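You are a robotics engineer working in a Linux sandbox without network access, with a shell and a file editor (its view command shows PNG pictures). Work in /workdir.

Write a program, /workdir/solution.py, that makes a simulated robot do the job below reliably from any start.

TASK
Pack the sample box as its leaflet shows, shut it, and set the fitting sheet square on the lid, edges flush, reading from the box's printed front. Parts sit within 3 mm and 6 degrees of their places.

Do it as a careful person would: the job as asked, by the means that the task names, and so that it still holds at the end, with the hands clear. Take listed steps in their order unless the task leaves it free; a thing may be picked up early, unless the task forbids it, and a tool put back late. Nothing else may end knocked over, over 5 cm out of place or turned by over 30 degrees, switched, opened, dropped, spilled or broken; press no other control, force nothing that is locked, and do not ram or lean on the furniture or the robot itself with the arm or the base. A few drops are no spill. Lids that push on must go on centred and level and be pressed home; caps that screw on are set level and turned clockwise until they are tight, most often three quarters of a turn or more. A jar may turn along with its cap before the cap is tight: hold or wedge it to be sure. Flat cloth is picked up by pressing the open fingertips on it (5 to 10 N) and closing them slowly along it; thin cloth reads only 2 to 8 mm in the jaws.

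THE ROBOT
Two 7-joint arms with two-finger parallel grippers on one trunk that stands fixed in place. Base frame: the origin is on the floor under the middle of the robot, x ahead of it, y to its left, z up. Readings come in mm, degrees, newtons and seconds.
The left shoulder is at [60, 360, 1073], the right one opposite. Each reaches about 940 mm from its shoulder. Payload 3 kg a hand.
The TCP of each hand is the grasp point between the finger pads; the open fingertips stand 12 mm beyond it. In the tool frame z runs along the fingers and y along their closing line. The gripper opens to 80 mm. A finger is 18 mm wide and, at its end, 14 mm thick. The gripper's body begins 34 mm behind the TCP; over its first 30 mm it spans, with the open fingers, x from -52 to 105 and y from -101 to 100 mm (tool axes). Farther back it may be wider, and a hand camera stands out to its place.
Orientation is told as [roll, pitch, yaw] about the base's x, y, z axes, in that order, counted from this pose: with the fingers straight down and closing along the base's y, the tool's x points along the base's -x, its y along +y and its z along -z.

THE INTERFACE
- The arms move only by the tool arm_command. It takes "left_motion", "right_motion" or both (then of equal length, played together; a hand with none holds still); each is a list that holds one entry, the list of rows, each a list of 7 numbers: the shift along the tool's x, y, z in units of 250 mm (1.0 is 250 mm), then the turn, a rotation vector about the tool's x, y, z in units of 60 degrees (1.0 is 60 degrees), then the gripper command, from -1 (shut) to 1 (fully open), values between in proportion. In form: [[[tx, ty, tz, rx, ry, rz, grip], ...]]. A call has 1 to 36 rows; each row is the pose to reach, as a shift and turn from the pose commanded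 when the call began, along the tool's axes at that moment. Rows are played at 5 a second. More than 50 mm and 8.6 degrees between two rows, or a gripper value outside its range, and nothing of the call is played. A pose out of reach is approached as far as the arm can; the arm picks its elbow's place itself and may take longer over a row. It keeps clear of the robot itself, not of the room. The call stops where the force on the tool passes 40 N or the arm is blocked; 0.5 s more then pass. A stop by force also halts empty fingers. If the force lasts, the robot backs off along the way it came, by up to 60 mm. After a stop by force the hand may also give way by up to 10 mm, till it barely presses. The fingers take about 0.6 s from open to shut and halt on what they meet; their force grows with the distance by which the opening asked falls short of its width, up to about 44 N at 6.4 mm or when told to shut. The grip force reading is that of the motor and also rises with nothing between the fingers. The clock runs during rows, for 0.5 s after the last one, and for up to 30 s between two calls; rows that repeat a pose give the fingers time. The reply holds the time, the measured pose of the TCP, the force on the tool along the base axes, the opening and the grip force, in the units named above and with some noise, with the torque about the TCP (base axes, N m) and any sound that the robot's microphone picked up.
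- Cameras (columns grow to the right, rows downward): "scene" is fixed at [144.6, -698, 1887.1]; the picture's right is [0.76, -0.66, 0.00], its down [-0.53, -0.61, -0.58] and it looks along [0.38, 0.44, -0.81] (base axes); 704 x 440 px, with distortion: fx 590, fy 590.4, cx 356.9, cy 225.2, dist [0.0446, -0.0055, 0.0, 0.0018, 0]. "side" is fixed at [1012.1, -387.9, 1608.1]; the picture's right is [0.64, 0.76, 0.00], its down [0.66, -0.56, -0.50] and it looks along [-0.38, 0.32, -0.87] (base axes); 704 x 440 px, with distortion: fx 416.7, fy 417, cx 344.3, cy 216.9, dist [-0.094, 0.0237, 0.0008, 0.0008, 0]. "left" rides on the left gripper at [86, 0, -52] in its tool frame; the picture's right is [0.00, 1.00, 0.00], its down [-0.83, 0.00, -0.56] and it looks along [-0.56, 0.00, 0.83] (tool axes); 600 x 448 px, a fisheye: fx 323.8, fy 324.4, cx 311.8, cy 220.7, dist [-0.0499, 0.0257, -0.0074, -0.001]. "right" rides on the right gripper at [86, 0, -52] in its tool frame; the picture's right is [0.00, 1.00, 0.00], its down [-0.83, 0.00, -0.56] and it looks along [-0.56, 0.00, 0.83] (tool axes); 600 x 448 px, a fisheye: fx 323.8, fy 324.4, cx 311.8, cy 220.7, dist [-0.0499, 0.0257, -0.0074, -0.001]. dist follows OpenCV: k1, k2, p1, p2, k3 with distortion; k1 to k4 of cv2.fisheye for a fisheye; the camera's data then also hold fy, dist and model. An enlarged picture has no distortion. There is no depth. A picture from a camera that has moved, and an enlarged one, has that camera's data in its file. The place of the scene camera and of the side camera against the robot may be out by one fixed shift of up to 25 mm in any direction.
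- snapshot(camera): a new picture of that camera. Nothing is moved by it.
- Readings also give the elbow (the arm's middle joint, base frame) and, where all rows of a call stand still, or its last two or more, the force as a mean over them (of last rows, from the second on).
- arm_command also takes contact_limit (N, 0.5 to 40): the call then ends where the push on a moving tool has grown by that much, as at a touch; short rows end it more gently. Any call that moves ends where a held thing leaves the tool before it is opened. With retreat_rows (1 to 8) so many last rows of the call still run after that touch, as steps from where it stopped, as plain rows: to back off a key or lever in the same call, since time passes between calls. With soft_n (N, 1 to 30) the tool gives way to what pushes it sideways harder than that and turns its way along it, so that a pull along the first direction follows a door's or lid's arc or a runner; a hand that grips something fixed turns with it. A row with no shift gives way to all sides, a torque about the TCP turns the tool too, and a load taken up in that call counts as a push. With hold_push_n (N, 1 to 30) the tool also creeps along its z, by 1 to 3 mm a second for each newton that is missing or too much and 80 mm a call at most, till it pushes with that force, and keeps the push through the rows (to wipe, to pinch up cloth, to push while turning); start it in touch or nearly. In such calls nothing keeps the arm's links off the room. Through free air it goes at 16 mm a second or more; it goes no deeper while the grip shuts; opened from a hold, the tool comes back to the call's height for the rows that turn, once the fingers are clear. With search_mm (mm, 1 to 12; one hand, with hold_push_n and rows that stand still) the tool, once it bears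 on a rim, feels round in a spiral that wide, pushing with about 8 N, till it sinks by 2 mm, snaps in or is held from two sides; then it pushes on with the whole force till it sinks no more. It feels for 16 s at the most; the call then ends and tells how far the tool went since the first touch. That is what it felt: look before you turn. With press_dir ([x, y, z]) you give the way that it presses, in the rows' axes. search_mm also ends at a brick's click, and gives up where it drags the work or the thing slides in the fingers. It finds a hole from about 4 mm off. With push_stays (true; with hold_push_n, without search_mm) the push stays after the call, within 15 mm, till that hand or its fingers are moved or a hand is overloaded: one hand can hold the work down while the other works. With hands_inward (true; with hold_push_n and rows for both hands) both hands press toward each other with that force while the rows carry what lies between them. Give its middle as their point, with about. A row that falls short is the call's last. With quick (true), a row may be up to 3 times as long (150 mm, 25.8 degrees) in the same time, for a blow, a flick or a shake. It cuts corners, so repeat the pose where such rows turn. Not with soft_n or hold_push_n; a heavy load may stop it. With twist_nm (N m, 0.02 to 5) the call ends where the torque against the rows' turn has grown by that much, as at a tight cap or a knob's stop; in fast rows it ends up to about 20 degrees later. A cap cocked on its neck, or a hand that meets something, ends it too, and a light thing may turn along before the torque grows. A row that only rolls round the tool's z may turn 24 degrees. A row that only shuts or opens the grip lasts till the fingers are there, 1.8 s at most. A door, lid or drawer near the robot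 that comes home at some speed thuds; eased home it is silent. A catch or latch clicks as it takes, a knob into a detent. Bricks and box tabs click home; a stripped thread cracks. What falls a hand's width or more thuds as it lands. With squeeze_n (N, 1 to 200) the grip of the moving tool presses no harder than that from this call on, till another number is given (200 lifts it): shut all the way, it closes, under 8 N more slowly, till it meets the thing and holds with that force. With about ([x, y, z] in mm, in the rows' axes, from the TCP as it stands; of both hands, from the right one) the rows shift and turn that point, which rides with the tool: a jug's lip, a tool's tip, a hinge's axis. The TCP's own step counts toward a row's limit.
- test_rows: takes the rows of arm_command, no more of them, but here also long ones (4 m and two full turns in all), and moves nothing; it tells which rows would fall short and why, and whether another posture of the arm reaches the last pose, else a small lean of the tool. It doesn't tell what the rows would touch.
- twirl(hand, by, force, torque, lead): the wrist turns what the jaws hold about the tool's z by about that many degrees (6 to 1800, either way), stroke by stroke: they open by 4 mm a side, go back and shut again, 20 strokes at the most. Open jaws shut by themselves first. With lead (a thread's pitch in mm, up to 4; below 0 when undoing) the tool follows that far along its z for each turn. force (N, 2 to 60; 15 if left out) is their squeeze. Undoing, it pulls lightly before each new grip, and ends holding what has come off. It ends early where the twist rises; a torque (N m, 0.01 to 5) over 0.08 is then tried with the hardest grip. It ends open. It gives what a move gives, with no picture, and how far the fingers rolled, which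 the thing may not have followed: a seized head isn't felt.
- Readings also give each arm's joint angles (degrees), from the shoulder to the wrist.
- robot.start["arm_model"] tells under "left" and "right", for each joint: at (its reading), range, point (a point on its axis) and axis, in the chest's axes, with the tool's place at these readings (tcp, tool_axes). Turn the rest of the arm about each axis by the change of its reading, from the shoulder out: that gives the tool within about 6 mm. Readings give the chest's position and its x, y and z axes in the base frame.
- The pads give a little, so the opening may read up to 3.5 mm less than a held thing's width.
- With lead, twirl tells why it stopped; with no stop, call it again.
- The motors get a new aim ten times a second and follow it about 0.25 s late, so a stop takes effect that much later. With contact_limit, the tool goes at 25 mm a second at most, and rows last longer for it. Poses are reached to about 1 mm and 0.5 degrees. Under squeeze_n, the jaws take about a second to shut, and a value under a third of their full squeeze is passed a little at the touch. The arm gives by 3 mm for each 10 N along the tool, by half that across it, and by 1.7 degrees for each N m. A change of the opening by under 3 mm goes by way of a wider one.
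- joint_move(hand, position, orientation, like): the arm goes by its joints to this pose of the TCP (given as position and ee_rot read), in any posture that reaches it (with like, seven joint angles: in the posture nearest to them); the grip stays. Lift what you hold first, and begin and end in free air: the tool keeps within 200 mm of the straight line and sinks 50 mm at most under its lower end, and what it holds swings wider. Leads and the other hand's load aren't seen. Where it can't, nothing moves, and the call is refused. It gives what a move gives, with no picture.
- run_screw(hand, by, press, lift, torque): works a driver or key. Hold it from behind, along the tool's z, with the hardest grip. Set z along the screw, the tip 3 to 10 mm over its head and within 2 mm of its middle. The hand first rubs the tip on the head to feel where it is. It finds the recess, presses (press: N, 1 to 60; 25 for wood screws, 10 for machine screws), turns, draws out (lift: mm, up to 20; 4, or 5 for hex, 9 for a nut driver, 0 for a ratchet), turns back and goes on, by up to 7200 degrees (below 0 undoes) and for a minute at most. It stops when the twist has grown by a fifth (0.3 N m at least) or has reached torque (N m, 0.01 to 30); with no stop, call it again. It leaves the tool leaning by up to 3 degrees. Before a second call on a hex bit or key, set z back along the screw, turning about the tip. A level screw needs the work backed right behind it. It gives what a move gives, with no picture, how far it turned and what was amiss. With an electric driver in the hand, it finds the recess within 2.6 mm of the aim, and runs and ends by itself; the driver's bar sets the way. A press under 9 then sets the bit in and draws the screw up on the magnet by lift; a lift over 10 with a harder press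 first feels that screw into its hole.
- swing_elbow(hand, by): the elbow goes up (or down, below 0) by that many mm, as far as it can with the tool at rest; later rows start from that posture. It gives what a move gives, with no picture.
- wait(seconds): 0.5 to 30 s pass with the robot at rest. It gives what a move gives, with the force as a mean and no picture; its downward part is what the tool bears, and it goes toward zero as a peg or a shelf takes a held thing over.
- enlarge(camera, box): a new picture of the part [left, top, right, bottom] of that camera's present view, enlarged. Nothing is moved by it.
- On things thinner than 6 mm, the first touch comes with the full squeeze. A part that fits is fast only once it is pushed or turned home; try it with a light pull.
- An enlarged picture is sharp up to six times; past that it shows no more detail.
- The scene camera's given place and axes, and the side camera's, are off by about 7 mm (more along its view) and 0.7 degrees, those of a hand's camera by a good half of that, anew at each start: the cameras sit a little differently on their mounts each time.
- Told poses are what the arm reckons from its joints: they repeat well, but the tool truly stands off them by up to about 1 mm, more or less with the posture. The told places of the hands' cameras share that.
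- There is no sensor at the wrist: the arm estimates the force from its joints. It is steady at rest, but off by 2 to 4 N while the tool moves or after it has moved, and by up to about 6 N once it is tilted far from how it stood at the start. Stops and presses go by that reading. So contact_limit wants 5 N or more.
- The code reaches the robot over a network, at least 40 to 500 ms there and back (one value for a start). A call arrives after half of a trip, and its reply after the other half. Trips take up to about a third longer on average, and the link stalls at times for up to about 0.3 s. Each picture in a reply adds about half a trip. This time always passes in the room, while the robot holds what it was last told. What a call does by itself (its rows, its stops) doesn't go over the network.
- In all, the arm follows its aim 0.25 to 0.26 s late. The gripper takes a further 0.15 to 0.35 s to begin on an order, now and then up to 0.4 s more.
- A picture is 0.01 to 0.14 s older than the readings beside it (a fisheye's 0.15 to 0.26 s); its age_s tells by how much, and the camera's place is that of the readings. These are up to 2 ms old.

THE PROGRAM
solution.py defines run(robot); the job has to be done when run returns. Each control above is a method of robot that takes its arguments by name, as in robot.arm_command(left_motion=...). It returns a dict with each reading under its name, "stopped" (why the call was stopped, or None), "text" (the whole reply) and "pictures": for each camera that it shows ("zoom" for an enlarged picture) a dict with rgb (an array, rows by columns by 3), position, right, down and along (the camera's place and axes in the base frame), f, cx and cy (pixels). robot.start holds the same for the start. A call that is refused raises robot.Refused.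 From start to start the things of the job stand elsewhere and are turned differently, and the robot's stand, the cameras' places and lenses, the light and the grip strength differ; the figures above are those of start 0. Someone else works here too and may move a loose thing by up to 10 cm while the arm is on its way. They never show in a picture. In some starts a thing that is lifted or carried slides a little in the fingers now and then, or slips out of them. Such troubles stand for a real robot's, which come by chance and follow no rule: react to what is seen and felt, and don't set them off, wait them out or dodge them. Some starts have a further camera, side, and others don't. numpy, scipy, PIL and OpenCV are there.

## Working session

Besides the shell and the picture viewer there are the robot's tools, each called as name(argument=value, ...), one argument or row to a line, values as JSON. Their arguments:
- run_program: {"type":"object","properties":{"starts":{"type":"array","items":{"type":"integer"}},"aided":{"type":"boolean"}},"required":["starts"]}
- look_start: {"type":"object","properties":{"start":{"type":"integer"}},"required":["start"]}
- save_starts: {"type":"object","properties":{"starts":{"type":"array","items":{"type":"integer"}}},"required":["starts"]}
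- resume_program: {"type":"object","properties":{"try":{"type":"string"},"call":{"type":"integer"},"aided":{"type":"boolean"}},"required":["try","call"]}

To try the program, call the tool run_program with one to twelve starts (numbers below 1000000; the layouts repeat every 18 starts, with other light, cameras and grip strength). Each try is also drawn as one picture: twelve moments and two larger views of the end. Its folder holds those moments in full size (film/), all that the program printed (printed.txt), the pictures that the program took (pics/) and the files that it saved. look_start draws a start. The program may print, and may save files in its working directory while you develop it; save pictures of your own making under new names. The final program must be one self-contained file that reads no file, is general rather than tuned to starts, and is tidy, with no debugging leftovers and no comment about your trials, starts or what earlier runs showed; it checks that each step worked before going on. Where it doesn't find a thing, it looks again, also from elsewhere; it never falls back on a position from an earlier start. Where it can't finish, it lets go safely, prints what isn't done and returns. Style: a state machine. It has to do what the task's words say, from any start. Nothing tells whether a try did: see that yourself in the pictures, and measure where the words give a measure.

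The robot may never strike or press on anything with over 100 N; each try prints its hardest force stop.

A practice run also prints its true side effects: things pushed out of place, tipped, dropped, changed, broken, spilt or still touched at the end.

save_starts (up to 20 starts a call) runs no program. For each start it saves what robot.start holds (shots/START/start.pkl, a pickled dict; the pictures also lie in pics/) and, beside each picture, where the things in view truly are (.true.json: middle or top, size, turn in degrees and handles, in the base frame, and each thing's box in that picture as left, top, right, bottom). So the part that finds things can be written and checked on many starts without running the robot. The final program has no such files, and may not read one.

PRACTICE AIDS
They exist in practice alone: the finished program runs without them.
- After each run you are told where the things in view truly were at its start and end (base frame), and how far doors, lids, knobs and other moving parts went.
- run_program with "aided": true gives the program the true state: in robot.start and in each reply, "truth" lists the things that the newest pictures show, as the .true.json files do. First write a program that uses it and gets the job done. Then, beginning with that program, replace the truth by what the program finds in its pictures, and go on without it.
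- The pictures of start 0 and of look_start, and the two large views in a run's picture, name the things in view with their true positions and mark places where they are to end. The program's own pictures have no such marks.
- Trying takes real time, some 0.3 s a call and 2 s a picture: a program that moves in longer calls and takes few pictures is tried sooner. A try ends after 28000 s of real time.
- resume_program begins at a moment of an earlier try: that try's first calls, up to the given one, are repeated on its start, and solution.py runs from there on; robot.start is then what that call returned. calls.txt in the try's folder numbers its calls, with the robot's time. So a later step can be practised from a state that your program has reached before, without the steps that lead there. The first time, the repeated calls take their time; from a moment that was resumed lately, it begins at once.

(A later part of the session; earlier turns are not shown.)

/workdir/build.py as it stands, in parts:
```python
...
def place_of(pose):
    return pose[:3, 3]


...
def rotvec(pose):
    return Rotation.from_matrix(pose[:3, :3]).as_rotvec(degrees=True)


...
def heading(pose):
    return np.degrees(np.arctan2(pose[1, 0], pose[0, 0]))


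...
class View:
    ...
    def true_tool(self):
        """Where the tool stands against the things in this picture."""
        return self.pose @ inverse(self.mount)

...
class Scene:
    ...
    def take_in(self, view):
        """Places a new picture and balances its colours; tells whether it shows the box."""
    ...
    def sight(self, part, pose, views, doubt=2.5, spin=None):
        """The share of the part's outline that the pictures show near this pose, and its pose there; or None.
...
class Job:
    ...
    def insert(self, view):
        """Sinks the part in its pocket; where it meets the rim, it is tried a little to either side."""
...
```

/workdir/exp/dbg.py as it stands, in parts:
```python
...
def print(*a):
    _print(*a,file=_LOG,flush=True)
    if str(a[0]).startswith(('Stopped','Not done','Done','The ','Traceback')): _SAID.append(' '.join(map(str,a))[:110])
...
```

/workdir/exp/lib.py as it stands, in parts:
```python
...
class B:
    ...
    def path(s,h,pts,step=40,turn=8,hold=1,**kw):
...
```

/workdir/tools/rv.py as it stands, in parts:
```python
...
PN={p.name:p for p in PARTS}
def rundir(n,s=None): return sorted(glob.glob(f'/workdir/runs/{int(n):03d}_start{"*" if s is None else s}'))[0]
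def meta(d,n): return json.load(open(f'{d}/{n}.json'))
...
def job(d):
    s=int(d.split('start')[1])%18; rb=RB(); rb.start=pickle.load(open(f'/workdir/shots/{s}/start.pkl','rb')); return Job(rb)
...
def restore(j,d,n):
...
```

View /tmp/a.png

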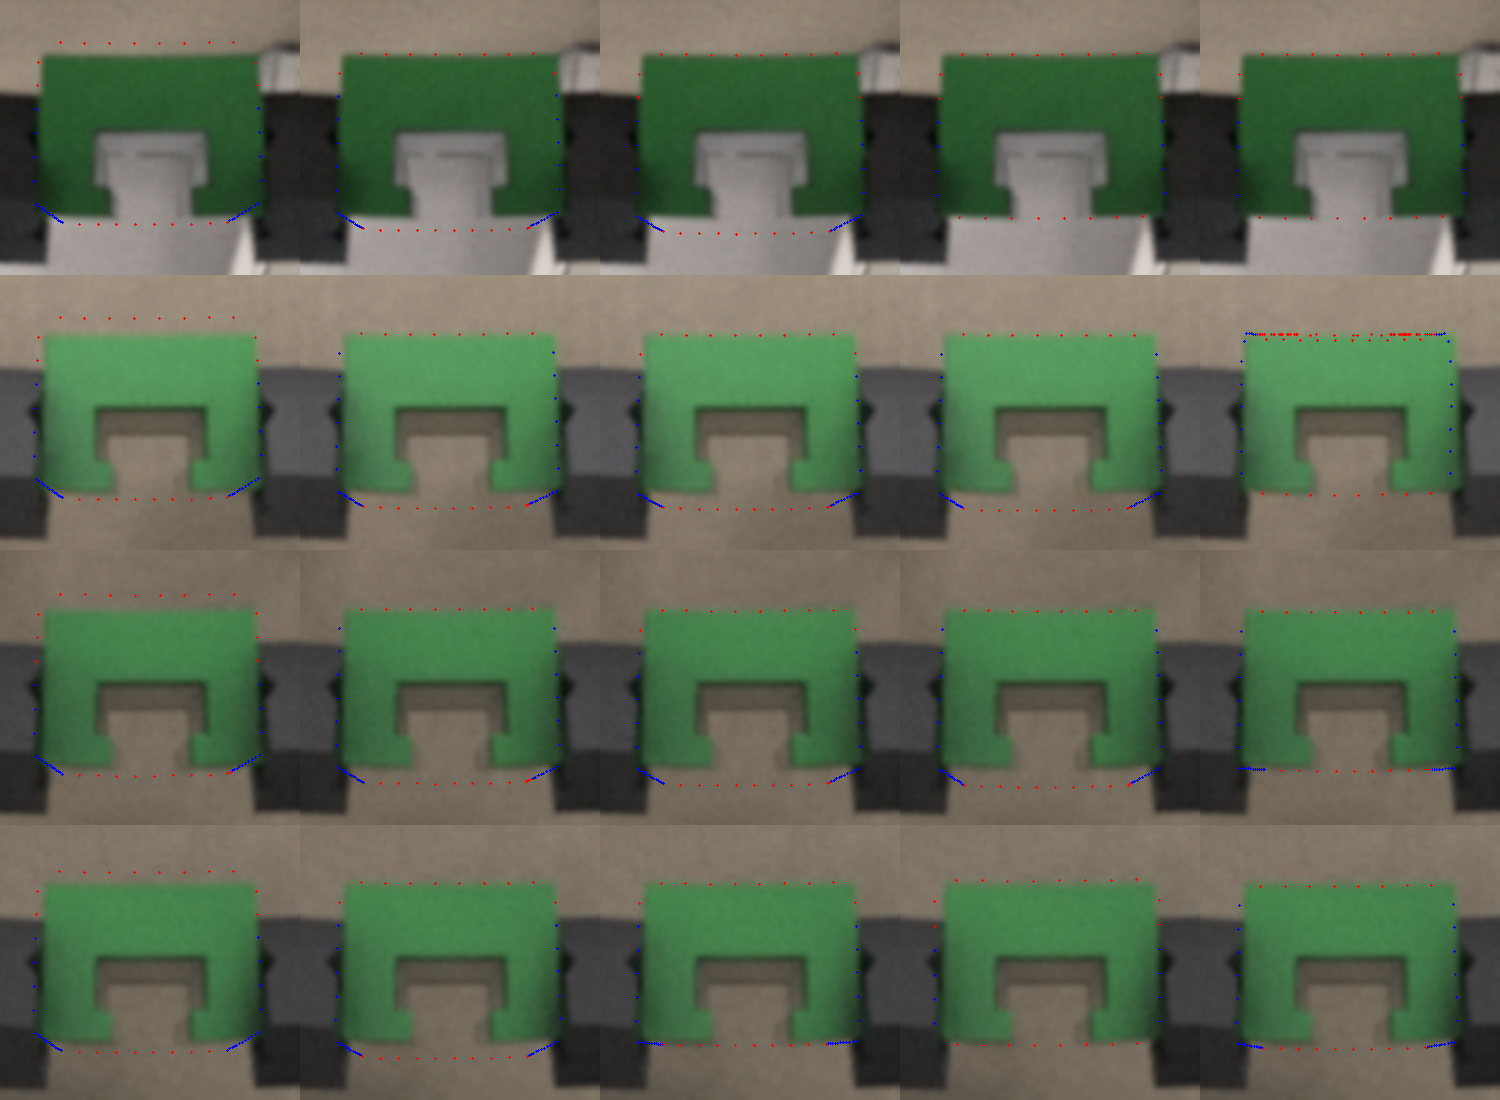

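```bash
cd /workdir; sed -n 128,146p runs/057_start2/calls.txt | cut -c1-250; cat > /tmp/t2.py <<'EOF'
import sys; sys.path.insert(0,'/workdir/tools')
from rv import *
d=rundir(57,2); j=job(d); sc=j.scene
for n in ('v127','v131','v139'):
    m=meta(d,n); print(n,m.keys())
    for k in ('loose','doubtful'):
        if 'small block' in m[k]: p=np.array(m[k]['small block']); print(k,place_of(p),heading(p))
    print([t for t in m.get('truth',[]) if 'small' in t['name']])
v,m=restore(j,d,'v131'); sc.take_in(v); P=PN['small block']; print(place_of(sc.loose[P])); r=sc.sight(P,sc.loose[P],[v]); print(r[0],place_of(r[1]),heading(r[1]))
v,m=restore(j,d,'v139'); sc.take_in(v); print(place_of(v.true_tool@j.hold), rotvec(v.true_tool@j.hold))
EOF
python /tmp/t2.py; cat src/50_plan.py
```

```text
128 285.0 s enlarge
129 289.3 s test_rows
130 293.9 s arm_command
131 294.0 s snapshot
132 295.6 s arm_command
133 297.3 s arm_command
134 298.3 s arm_command
135 299.3 s arm_command
136 300.2 s arm_command
137 302.1 s arm_command
138 304.3 s arm_command
139 304.3 s snapshot
140 305.6 s wait
141 309.7 s test_rows
142 313.9 s arm_command
143 313.9 s snapshot
144 315.3 s wait
145 318.4 s arm_command
146 320.4 s arm_command
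v127 dict_keys(['position', 'right', 'down', 'along', 'f', 'cx', 'cy', 'fy', 'dist', 'model', 'age_s', 'tool', 'width', 'hand', 'truth', 'state', 'cover', 'lid', 'part', 'hold', 'doubtful', 'upset', 'packed', 'loose', 'sheet', 'rest', 'bench'])
doubtful [ 769.75 -237.26  740.  ] 18.083685628349347
[{'name': 'small show block', 'centre': [769.0, -237.0, 740.0], 'size': [38.0, 26.0, 20.0], 'yaw': -162.0, 'tilt': 180, 'foot_top_z': [730.0, 750.0]}]
v131 dict_keys(['position', 'right', 'down', 'along', 'f', 'cx', 'cy', 'fy', 'dist', 'model', 'age_s', 'tool', 'width', 'hand', 'truth', 'state', 'cover', 'lid', 'part', 'hold', 'doubtful', 'upset', 'packed', 'loose', 'sheet', 'rest', 'bench'])
loose [ 769.95 -236.88  740.  ] 18.166590458572387
[{'name': 'small show block', 'centre': [769.0, -237.0, 740.0], 'size': [38.0, 26.0, 20.0], 'yaw': -162.0, 'tilt': 180, 'foot_top_z': [730.0, 750.0]}]
v139 dict_keys(['position', 'right', 'down', 'along', 'f', 'cx', 'cy', 'fy', 'dist', 'model', 'age_s', 'tool', 'width', 'hand', 'truth', 'state', 'cover', 'lid', 'part', 'hold', 'doubtful', 'upset', 'packed', 'loose', 'sheet', 'rest', 'bench'])
[{'name': 'small show block', 'centre': [769.0, -238.0, 795.0], 'size': [38.0, 26.0, 20.0], 'yaw': -162.0, 'tilt': 176, 'foot_top_z': [784.0, 806.0]}]
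[ 769.95 -236.88  740.  ]
0.8 [ 768.12 -237.36  740.  ] 17.428799441467973
[ 767.68 -238.09  795.1 ] [177.85  27.36   0.11]
# ---------------------------------------------------------------- planning

CRUISE = TABLE + 260.0
STAND_OFF = 55.0
PARKING_ZONE = (-195.0, 240.0), (-360.0, 300.0)
RELEASE_SWING = 15.0  # by this much the jaws spring open as they let go
ROOMY, TIGHT, SNUG = (8.0, 5.0), (4.5, 2.0), (2.5, 1.2)  # the play in the jaws and the margin round the hand
FOREARM = (0, 0), (45, 0), (85, 0), (80, 70), (70, 140), (20, 200), (0, 260)
CAGE_RADIUS, CAGE_OVERLAP, CAGE_PLAY = 108.0, 17.0, 7.0
CAGE_YAW, CAGE_PITCH, CAGE_ROLLS = 115.0, 63.0, (-40.0, 20.0)


def body_cuboids(tool):
    camera = [cuboid(tool, (64, 107), (-15, 15), (-75, -32)), cuboid(tool, (22, 64), (-6, 6), (-95, -60))]
    leads = [cuboid(tool, (-15, 15), (-104, 104), (-130, -110)), cuboid(tool, (-25, 25), (-88, 88), (-158, -120))]
    return palm_cuboids(tool) + camera + leads


@lru_cache(maxsize=None)
def body_spheres():
    flange = [[0, 0, -back, radius] for back, radius in ((115, 38), (140, 47), (165, 50), (200, 56), (235, 56))]
    return np.concatenate([skin(body_cuboids(np.eye(4)), 14, 1.5), flange])


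@lru_cache(maxsize=None)
def hand_spheres(opening):
    levels = np.arange(TIP, -38, -3.0)
    thickness = np.interp(-levels, (-TIP, 11, 15, 20), (14, 18.6, 21, 27))
    fingers = [[x, side * (opening / 2 + share * thick), z, 0] for z, thick in zip(levels, thickness)
               for side, x, share in product((1, -1), (-9.5, 0, 9.5), np.linspace(0, 1, 7 if z == TIP else 3))
               if x or share == 1 or z == TIP]
    return np.concatenate([fingers, body_spheres()])


def arm_spheres(arm, tool, opening, load=()):
    """Spheres that stand for the hand, what it holds, the wrist and the forearm, which bulges on its inner side."""
    hand = np.concatenate([hand_spheres(round(opening * 2) / 2)] + [skin([solid], 10) for solid in load])
    wrist = arm.wrist(tool)
    inward = unit(arm.shoulder - wrist)
    inner = -arm.side * unit(np.cross(tool[:3, 2], inward))
    rising = unit(inward + [0, 0, 0.5])
    links = [[*(wrist + aside * inner + up * rising), 51.0] for aside, up in FOREARM]
    return np.concatenate([np.c_[carry(tool, hand[:, :3]), hand[:, 3]], links])


class Room:
    """What an arm must keep clear of."""

    def __init__(self, cuboids, ground=None):
        self.ground = ground
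        self.back = np.array([inverse(pose) for pose, _ in cuboids])
        self.halves = np.array([half for _, half in cuboids])

    def distances(self, points):
        local = self.back[:, :3, :3] @ points.T + self.back[:, :3, 3:]
        beyond = np.abs(local) - self.halves[..., None]
        distances = (np.sqrt(np.square(np.maximum(beyond, 0)).sum(1)) + np.minimum(beyond.max(1), 0)).min(0)
        return np.minimum(distances, self.ground.distance(points) - 3) if self.ground else distances

    def clearance(self, spheres):
        """The bench top's height is known so well that a hair above it counts as room."""
        above = (spheres[:, 2] - spheres[:, 3]).min() - TABLE
        return min((self.distances(spheres[:, :3]) - spheres[:, 3]).min(), above + 4 * (above > 1.5))


@dataclass
class Grasp:
    """A way to hold a part: the tool's pose, the part's pose in the tool, and the way out from there."""
    tool: np.ndarray
    hold: np.ndarray
    span: float
    jaws: float
    out: np.ndarray

    @property
    def stand_off(self):
        return shift(*STAND_OFF * self.out) @ self.tool


def cage(box, angle):
    """The left tool's pose with the lid's side edge between its fingers, and an opening that never pinches the lid."""
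    lid = box @ lid_frame(angle)
    tool = turn_of(box) @ tool_pose((0, 0, 0), CAGE_YAW, CAGE_PITCH)
    tool = tool @ turn(z=-np.clip(np.degrees(np.arctan2(*lid[:3, 2] @ tool[:3, :2])), *CAGE_ROLLS))
    aslant = np.abs(lid[:3, 2] @ tool[:3, :3])
    opening = (aslant @ [FINGER_WIDTH, 0, CAGE_OVERLAP] + LID_THICKNESS) / aslant[1] + CAGE_PLAY
    point = carry(lid, (CAGE_RADIUS, (BOX_WIDTH - CAGE_OVERLAP) / 2, -LID_THICKNESS / 2))
    return shift(*point) @ tool @ shift(z=CAGE_OVERLAP / 2 - TIP), opening


def cage_cuboids(box):
    """The left hand while it holds the lid ajar, with some room round it."""
    tool, opening = cage(box, LID_AJAR)
    wrist = [cuboid(tool, (-50, 50), (-50, 50), (-150, -100)), cuboid(tool, (-100, 100), (-100, 100), (-300, -150))]
    return [(pose, half + 8) for pose, half in finger_cuboids(tool, opening) + body_cuboids(tool) + wrist]


def closing_frames(part, pose):
    """The lines on which the jaws can close: an upright frame with y along it, the part's pose in that, and its span."""
    if part.round:
        level = np.degrees(np.arctan2(pose[2, 1], pose[2, 0]))
        yaws = range(0, 180, 15) if abs(pose[2, 2]) > cos(8) else [level]
        lines = [(pose @ turn(z=yaw), 1) for yaw in yaws]
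    else:
        lines = [(pose, axis) for axis in range(3) if part.size[axis] <= WIDEST_GRASP and abs(pose[2, axis]) < sin(40)]
    for (lying, axis), way in product(lines, (1, -1)):
        frame, across = shift(*place_of(pose)), way * lying[:3, axis]
        along = unit(np.cross(across, UP))
        frame[:3, :3] = np.transpose([along, across, np.cross(along, across)])
        yield frame, inverse(frame) @ lying @ turn(z=180 * (part.round and way < 0)), part.size[axis]


def stances(part, hold, span, spare=0.0):
    """The attitudes in which a held part can be let go on the bench, with the rests that it then tips into, best first.

    With something to spare, they still serve when the part sits a little differently in the fingers.
    """
    hand, found = hand_spheres(round(min(span + RELEASE_SWING, FULL_OPENING))), []
    for rest in part.rests:
        half = np.abs(rest[:3, :3]) @ part.half
        steepest = max(0.75 * np.degrees(np.arctan2(half[:2].min(), half[2])) - 3 - 3 * spare, 0)
        spins = (turn(z=yaw) for yaw in range(0, 360, 90 if part.round else 360))
        for spin, slant in product(spins, sorted(range(-30, 31, 3), key=abs)):
            line = (rest @ spin @ inverse(hold))[:3, 1]
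            if abs(slant) > steepest or abs(line[2]) > sin(40):
                continue
            stance, final = part.grounded(turn(*slant * line) @ rest @ spin), part.grounded(rest @ spin)
            tool = stance @ inverse(hold)
            lowest = (hand[:, :3] @ tool[2, :3] - hand[:, 3]).min() + tool[2, 3]
            if tool[2, 2] < -cos(60 + tool[2, 3] / 6 - 3 * spare) and lowest > 2 + spare and (stance - final)[2, 3] < 12 - 3 * spare:
                found.append((part.turns(rest), len(found), stance, final))
                break
    return [entry[2:] for entry in sorted(found)]


class Planner:
    """Chooses grasps, places and routes that keep an arm clear of the scene."""

    def __init__(self, scene, arm):
        self.scene, self.arm = scene, arm
        self.verdicts, self.blocked = {}, []

    def room(self, but=(), lid=None):
        """The scene without these parts and with the lid at this angle; while it is ajar, the left hand holds it."""
        scene, lid = self.scene, self.scene.lid if lid is None else lid
        keeper = cage_cuboids(scene.box) if lid == LID_AJAR else []
        return Room(box_cuboids(scene.box) + lid_cuboids(scene.box, lid) + keeper + scene.part_cuboids(but)
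                    + scene.sheet_cuboids() + scene.fixtures, scene.ground)

    def shunned(self, tool):
        """Whether the hand has met something unforeseen on its way to about this pose."""
        return any(np.all(np.less(gap(tool, blocked), (20, 12))) for blocked in self.blocked)

    def clearance(self, room, tool, opening, load=()):
        return room.clearance(arm_spheres(self.arm, tool, opening, load))

    def clear(self, room, tool, opening, margin, load=()):
        """Whether the arm keeps this margin; a sample of its spheres settles most cases."""
        spheres = arm_spheres(self.arm, tool, opening, load)
        return room.clearance(spheres[::11]) > margin and room.clearance(spheres) > margin

    def peeks(self, part):
        """Poses from which the camera sees a doubtful part aslant and from close by, from one side after the other."""
        scene, arm = self.scene, self.arm
        for wind in (-45, 45, 135, -135):
            point, room, screens = place_of(scene.doubtful[part]), self.room(), scene.screens([part])
            yaw = arm.middle_yaw(tool_pose(point)) + wind
            for slant, distance in ((35, 190), (35, 250), (24, 210), (24, 290), (8, 260)):
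                tool = arm.viewpoint(point + distance * (turn(z=yaw) @ turn(y=-slant))[:3, 2], yaw, slant)
                if self.clear(room, tool, FULL_OPENING, 15) and not screened(place_of(tool @ arm.mount), point + 15 * UP, screens):
                    yield tool
                    break

    def over(self, pose, by):
        return self.arm.drawn_in(shift(z=by) @ pose, pose)

    def way_out(self, room, tool, jaws, hold, part, margin):
        """A direction in which the hand can leave, with and without the part, to a place from which it can rise; or None."""
        if not self.clear(room, tool, jaws, margin):
            return None
        for out in (UP, -tool[:3, 2]):
            poses = [shift(*back * out) @ tool for back in (8, 18, 30, 42, STAND_OFF)]
            if (self.arm.reaches(poses[-1]) and self.clear(room, poses[0], jaws, margin)
                    and all(self.clear(room, pose, jaws, margin, [(hold, part.half - margin - 1)]) for pose in poses[1:])
                    and all(self.clear(room, self.over(poses[-1], by), jaws, 3, [(hold, part.half)]) for by in (20, 45, 75, 120))):
                return out
        return None

    def grasp_options(self, part, pose, easy, square):
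        """Grasps, the most natural first, as (tool, hold, span). Jaws that do not meet a part squarely turn it.

        A tumbled part is taken aslant near an upper edge, so that the hand can turn far before it meets the bench;
        the hand leans the most where the part stands tallest.
        """
        options, turning = [], square and part.turns(pose) > 0
        pitches = (0, 8, -8, 16) + (-16, 24, -24, 36, -36, 48, -48) * (not easy)
        rolls, skews = (5, -5, 10, -10, 16, -16, 23, -23), (15, -15, 28, -28) * (not part.round)
        slants = [(0, 0)] + ([(roll, 0) for roll in rolls] + [(0, skew) for skew in skews]) * (not square)
        for frame, lying, span in closing_frames(part, pose):
            end, top = (np.min(part.half / np.maximum(np.abs(lying[axis, :3]), 1e-6)) for axis in (0, 2))
            if turning:
                alongs, heights = ([6] if part.round and abs(lying[axis, 2]) < 0.5 else [far - 22] if far > 50 else
                                   [far - 2, far - 5, far - 8] for axis, far in ((0, end), (2, top)))
                points = product([side * along for along in alongs for side in (1, -1)], heights)
                pitches = [*range(-78, -50, 6), *range(54, 79, 6)] if top > 50 else range(-48, 49, 6)
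            else:
                alongs = [0] + [side * far for far in (20, 35, 50) for side in (1, -1) if far < end - 15 and not square]
                top = part.half[2] * abs(lying[2, 2]) if part.round else top
                points = product(alongs, [top + TIP - depth for depth in {part.depth, max(part.depth - 4, 7), 13}])
            wind = abs(self.arm.wind(frame @ FINGERS_DOWN))
            for (along, height), pitch, (roll, skew) in product(points, pitches, slants):
                depth = top + TIP - height
                if depth > 0.5 * abs(roll) + 5:
                    cost = (abs(abs(pitch) - 45 - (top - end) / 3) + abs(along) - end - depth if turning else
                            abs(pitch) + 3 * abs(roll) + 2 * abs(skew) + abs(along) + abs(depth - part.depth))
                    options.append((cost + wind / 10, len(options), frame, lying, span, (along, 0, height), pitch, roll, skew))
        for _, _, frame, lying, span, point, pitch, roll, skew in sorted(options):
            yield frame @ tool_pose(point, skew, pitch, roll), inverse(tool_pose(point, 0, pitch, roll / 2)) @ lying, span

    def advances(self, part, pose, hold, span):
        """Whether this hold takes an upright part into its pocket, or a tumbled one nearer to upright."""
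        turns = part.turns(pose)
        key = part, turns, *np.rint(hold[:3] * [20, 20, 20, 1]).ravel()
        if key not in self.verdicts:
            self.verdicts[key] = (any(part.turns(rest) < turns for _, rest in stances(part, hold, span, 1.0)) if turns
                                  else self.packing(part, hold, span) is not None)
        return self.verdicts[key]

    def sequels(self, part, pose):
        """A few dozen of the grasps that would advance the job with the part in this pose."""
        options = [option for option in self.grasp_options(part, pose, True, True) if self.advances(part, pose, *option[1:])]
        return options[::len(options) // 80 * 2 + 1]

    def clear_grasp(self, part, pose, room, option, play, margin):
        """The grasp with this play between the jaws and the part, if it keeps the margin from everything else."""
        tool, hold, span = option
        slant = np.linalg.norm((inverse(tool) @ pose @ inverse(hold))[[0, 2], 1]) * (not part.round) + abs(tool[2, 1]) / 2
        jaws = min(span / np.sqrt(1 - slant ** 2) + 2 * play + 22 * slant, FULL_OPENING)
        out = self.way_out(room, tool, jaws, hold, part, margin)
        if out is not None and Room([(hold, part.half)]).distances(body_spheres()[:, :3]).min() > 4 and not self.shunned(tool):
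            return Grasp(tool, hold, span, jaws, out)
        return None

    def grasps(self, part, pose, room, easy=False):
        """The grasps that are clear: first those that advance the job, and roomy ones before tight ones."""
        boxed = self.scene.over_box(pose)
        for least, advancing in product((TIGHT, SNUG)[:1 + boxed], (True,) if easy else (True, False)):
            tight = []
            for option in self.grasp_options(part, pose, easy, advancing):
                grasp = self.arm.reaches(option[0], 125 if easy else 145) and self.clear_grasp(part, pose, room, option, *least)
                if grasp and (not advancing or self.advances(part, pose, *option[1:])):
                    roomy = self.clear_grasp(part, pose, room, option, *ROOMY)
                    if roomy:
                        yield roomy
                    elif boxed or not easy:
                        tight.append(grasp)
                    if len(tight) > 60:
                        break
            yield from tight

    def best_grasp(self, part, but=(), lid=None):
        return next(self.grasps(part, self.scene.loose[part], self.room([part, *but], lid)), None)

    def presses(self, part, pose, room):
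        """Poses with the shut fingertips on top of a part, the most upright first."""
        height, solid = np.abs(pose[2, :3]) @ part.half, Room([(pose, part.half)])
        alongs = (0, 30, -30, 45, -45, 60, -60) if part is RAIL else (0,)
        pitches = (0, -15, 15) + (-22, 22, -30, 30, 38, -45, 45) * (not part.round)
        for pitch, along, yaw in product(pitches, alongs, range(0, 360, 15)):
            tool = tool_pose(carry(pose, (along, 0, 0)) + UP * height, yaw, pitch) @ shift(9 * np.sign(pitch), 0, -TIP)
            if (self.arm.reaches(tool, 135) and all(self.clear(room, shift(z=up) @ tool, 0, 3) for up in (0, 25, STAND_OFF))
                    and solid.distances(carry(tool, body_spheres()[:, :3])).min() > 4):
                yield tool

    def drags(self, part, room):
        """For each direction, the ever longer slides that a part can make under the fingertips, as (tool, slide)."""
        scene, pose = self.scene, self.scene.loose[part]
        presses, body = list(self.presses(part, pose, room)), skin([(pose, part.half)], 8)[:, :3]
        margin, boxed = min(room.distances(body).min() - 1, 6.0), scene.over_box(pose)

        def open_to(slide):
            place = place_of(slide @ pose)
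            borne = boxed or scene.ground.on_bench(place) or place[0] > min(pose[0, 3], scene.box[0, 3])
            return borne and room.distances(carry(slide, body)).min() > margin

        def free(tool):
            return self.arm.reaches(tool) and self.clear(room, tool, 0, 3)

        for way in range(0, 360, 20) if presses else ():
            slides = list(takewhile(open_to, (shift(far * cos(way), far * sin(way)) for far in range(10, 31 if boxed else 161, 10))))
            tools = []
            for tool in presses:
                if len(tools) < len(slides) and free(slides[len(tools)] @ tool):
                    tools += [tool] * (len(list(takewhile(free, (slide @ tool for slide in slides)))) - len(tools))
            if len(tools) > 1:
                yield list(zip(tools, slides))

    def dragging(self, part, but=(), lid=None):
        """The shortest drag that leads to an easy grasp, or else a long one that leads to any; or None."""
        pose, room = self.scene.loose[part], self.room([part, *but], lid)
        runs = sorted(self.drags(part, room), key=len, reverse=True)
        short = [run[count - 2:count] for count in range(2, 17) for run in runs if count <= len(run)]
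        for easy, ends in [(True, ends) for ends in short] + [(False, run[-2:]) for run in runs]:
            if all(any(self.grasps(part, slide @ pose, room, easy)) for _, slide in ends):
                return ends[-1]
        return None

    def inching(self, part):
        """A drag that only brings the part nearer to the box, so that the next one may do more; or None."""
        def distance(slide):
            return gap(slide @ self.scene.loose[part], self.scene.box)[0]

        drags = (run[-1] for run in self.drags(part, self.room([part])) if distance(run[-1][1]) < distance(shift()) - 18)
        return min(drags, key=lambda drag: distance(drag[1]), default=None)

    def packing(self, part, hold, span, steady=False):
        """Where in the box's frame to let the part go: as deep in its pocket as leaves the jaws room to open.

        The hand leans toward the front where it has to: the rail lies close to the back wall, and a pocket may lie far off.
        A steady hand keeps the way that it faces now.
        """
        scene, depth, rail = self.scene, FOAM_TOP - SEAT, part is RAIL
        earlier = [(scene.box @ other.seat(), other.half) for other in PARTS[:PARTS.index(part)]]
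        room = Room(box_cuboids(scene.box) + lid_cuboids(scene.box, LID_OPEN) + earlier + scene.part_cuboids((part, *scene.packed)))
        options = []
        for yaw, lean, sink in product(range(0, 360, 90 if part.round else 180), (10, 12) if rail else (0, 4), (8, 7, 6, 5, 4, 3)):
            pivot = shift(*part.pocket, FOAM_TOP - sink / 2)
            aim = pivot @ turn(y=-lean) @ inverse(pivot) @ part.seat(depth - sink) @ turn(z=yaw)
            tool = scene.box @ aim @ inverse(hold)
            turned = steady and gap(tool, self.arm.pose)[1] > 40
            if self.arm.reaches(tool, 135) and tool[2, 2] < -cos(28) and not turned and not self.shunned(tool):
                aside = np.linalg.norm((tool @ self.arm.mount)[:2, 3] - scene.box[:2, 3])
                options.append((lean * (1 if rail else 3) - 1.5 * sink + aside / 20, len(options), aim, tool))
        opening, margins = (span, [1.0]) if rail else (span + RELEASE_SWING, [2.5, 1.5, 0.5, -0.8])
        for margin, (_, _, aim, tool) in product(margins, sorted(options)):
            if self.clear(room, tool, opening, margin) and all(self.clear(room, shift(z=up) @ tool, span, 0.5) for up in (0, 10, 20)):
                return aim
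        return None

    def parking(self, part, hold, span):
        """A way to set the part down where it hinders no other and is easy to take up again, and how it will lie; or None."""
        scene, jaws = self.scene, min(span + RELEASE_SWING, FULL_OPENING)
        room, later = self.room([part]), self.room([part], LID_OPEN)
        points = plane(scene.box, *PARKING_ZONE, TABLE - scene.box[2, 3], 15.0).reshape(-1, 3)
        points = points[np.argsort(np.linalg.norm(points - place_of(self.arm.pose), axis=1))]
        space = later.distances(points + 10 * UP)
        wanted = [self.best_grasp(other) for other in PARTS if other in scene.loose]
        reserved = [arm_spheres(self.arm, grasp.tool, grasp.jaws)[:, :3] for grasp in wanted if grasp]
        tiers = (38, reserved, True), (24, reserved, True), (14, reserved, True), (14, reserved[:1], True), (14, [], False)
        for stance, rest in stances(part, hold, span):
            least = wrap(yaw_of(self.arm.pose) - yaw_of(stance @ inverse(hold)))
            sequels, wobbly = self.sequels(part, rest), gap(stance, rest)[1] > 1 or part.turns(rest) == 1
            body, surround = (skin([(np.eye(4), part.half + more)], 12)[:, :3] for more in (0, 25 * wobbly))
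            for free, kept, easy in tiers:
                yaws = sorted(range(-180, 180, 30), key=lambda yaw: abs(yaw - 90 * (not easy)))
                for point, yaw in product(points[space > free + 10], yaws):
                    spot = shift(*point) @ turn(z=least + yaw)
                    pose, tool = spot @ rest, spot @ stance @ inverse(hold)
                    if not self.arm.reaches(tool, 125) or self.shunned(tool) or not scene.ground.on_bench(carry(pose, surround)):
                        continue
                    if later.distances(carry(pose, body)).min() < free or any(
                            Room([(pose, part.half)]).distances(spheres).min() < 9 for spheres in kept):
                        continue
                    out = self.way_out(room, tool, jaws, hold, part, 2.0)
                    if out is None or easy and not any(self.arm.reaches(spot @ next_tool, 125) and self.clear_grasp(
                            part, pose, later, (spot @ next_tool, *others), *ROOMY) for next_tool, *others in sequels):
                        continue
                    if self.arm.can_follow([tool]):
                        return Grasp(tool, hold, span, jaws, out), pose
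        return None

    def route(self, goal, opening, load=()):
        """Stops that lead to the goal: up, across at the lowest height that is clear, and down; or None."""
        arm, room = self.arm, self.room()
        ends = min(self.clearance(room, pose, opening, load) for pose in (arm.pose, goal))
        for margin, height in product((12.0, 0.5), np.arange(min(arm.pose[2, 3], goal[2, 3]), max(goal[2, 3], CRUISE) + 40, 20)):
            stops = [self.over(pose, height - pose[2, 3]) for pose in (arm.pose, goal) if height > pose[2, 3]] + [goal]
            if all(self.clear(room, pose, opening, min(margin, ends - 1), load) for pose in arm.way(stops, 15.0, 8.0)):
                return stops
        return None
```

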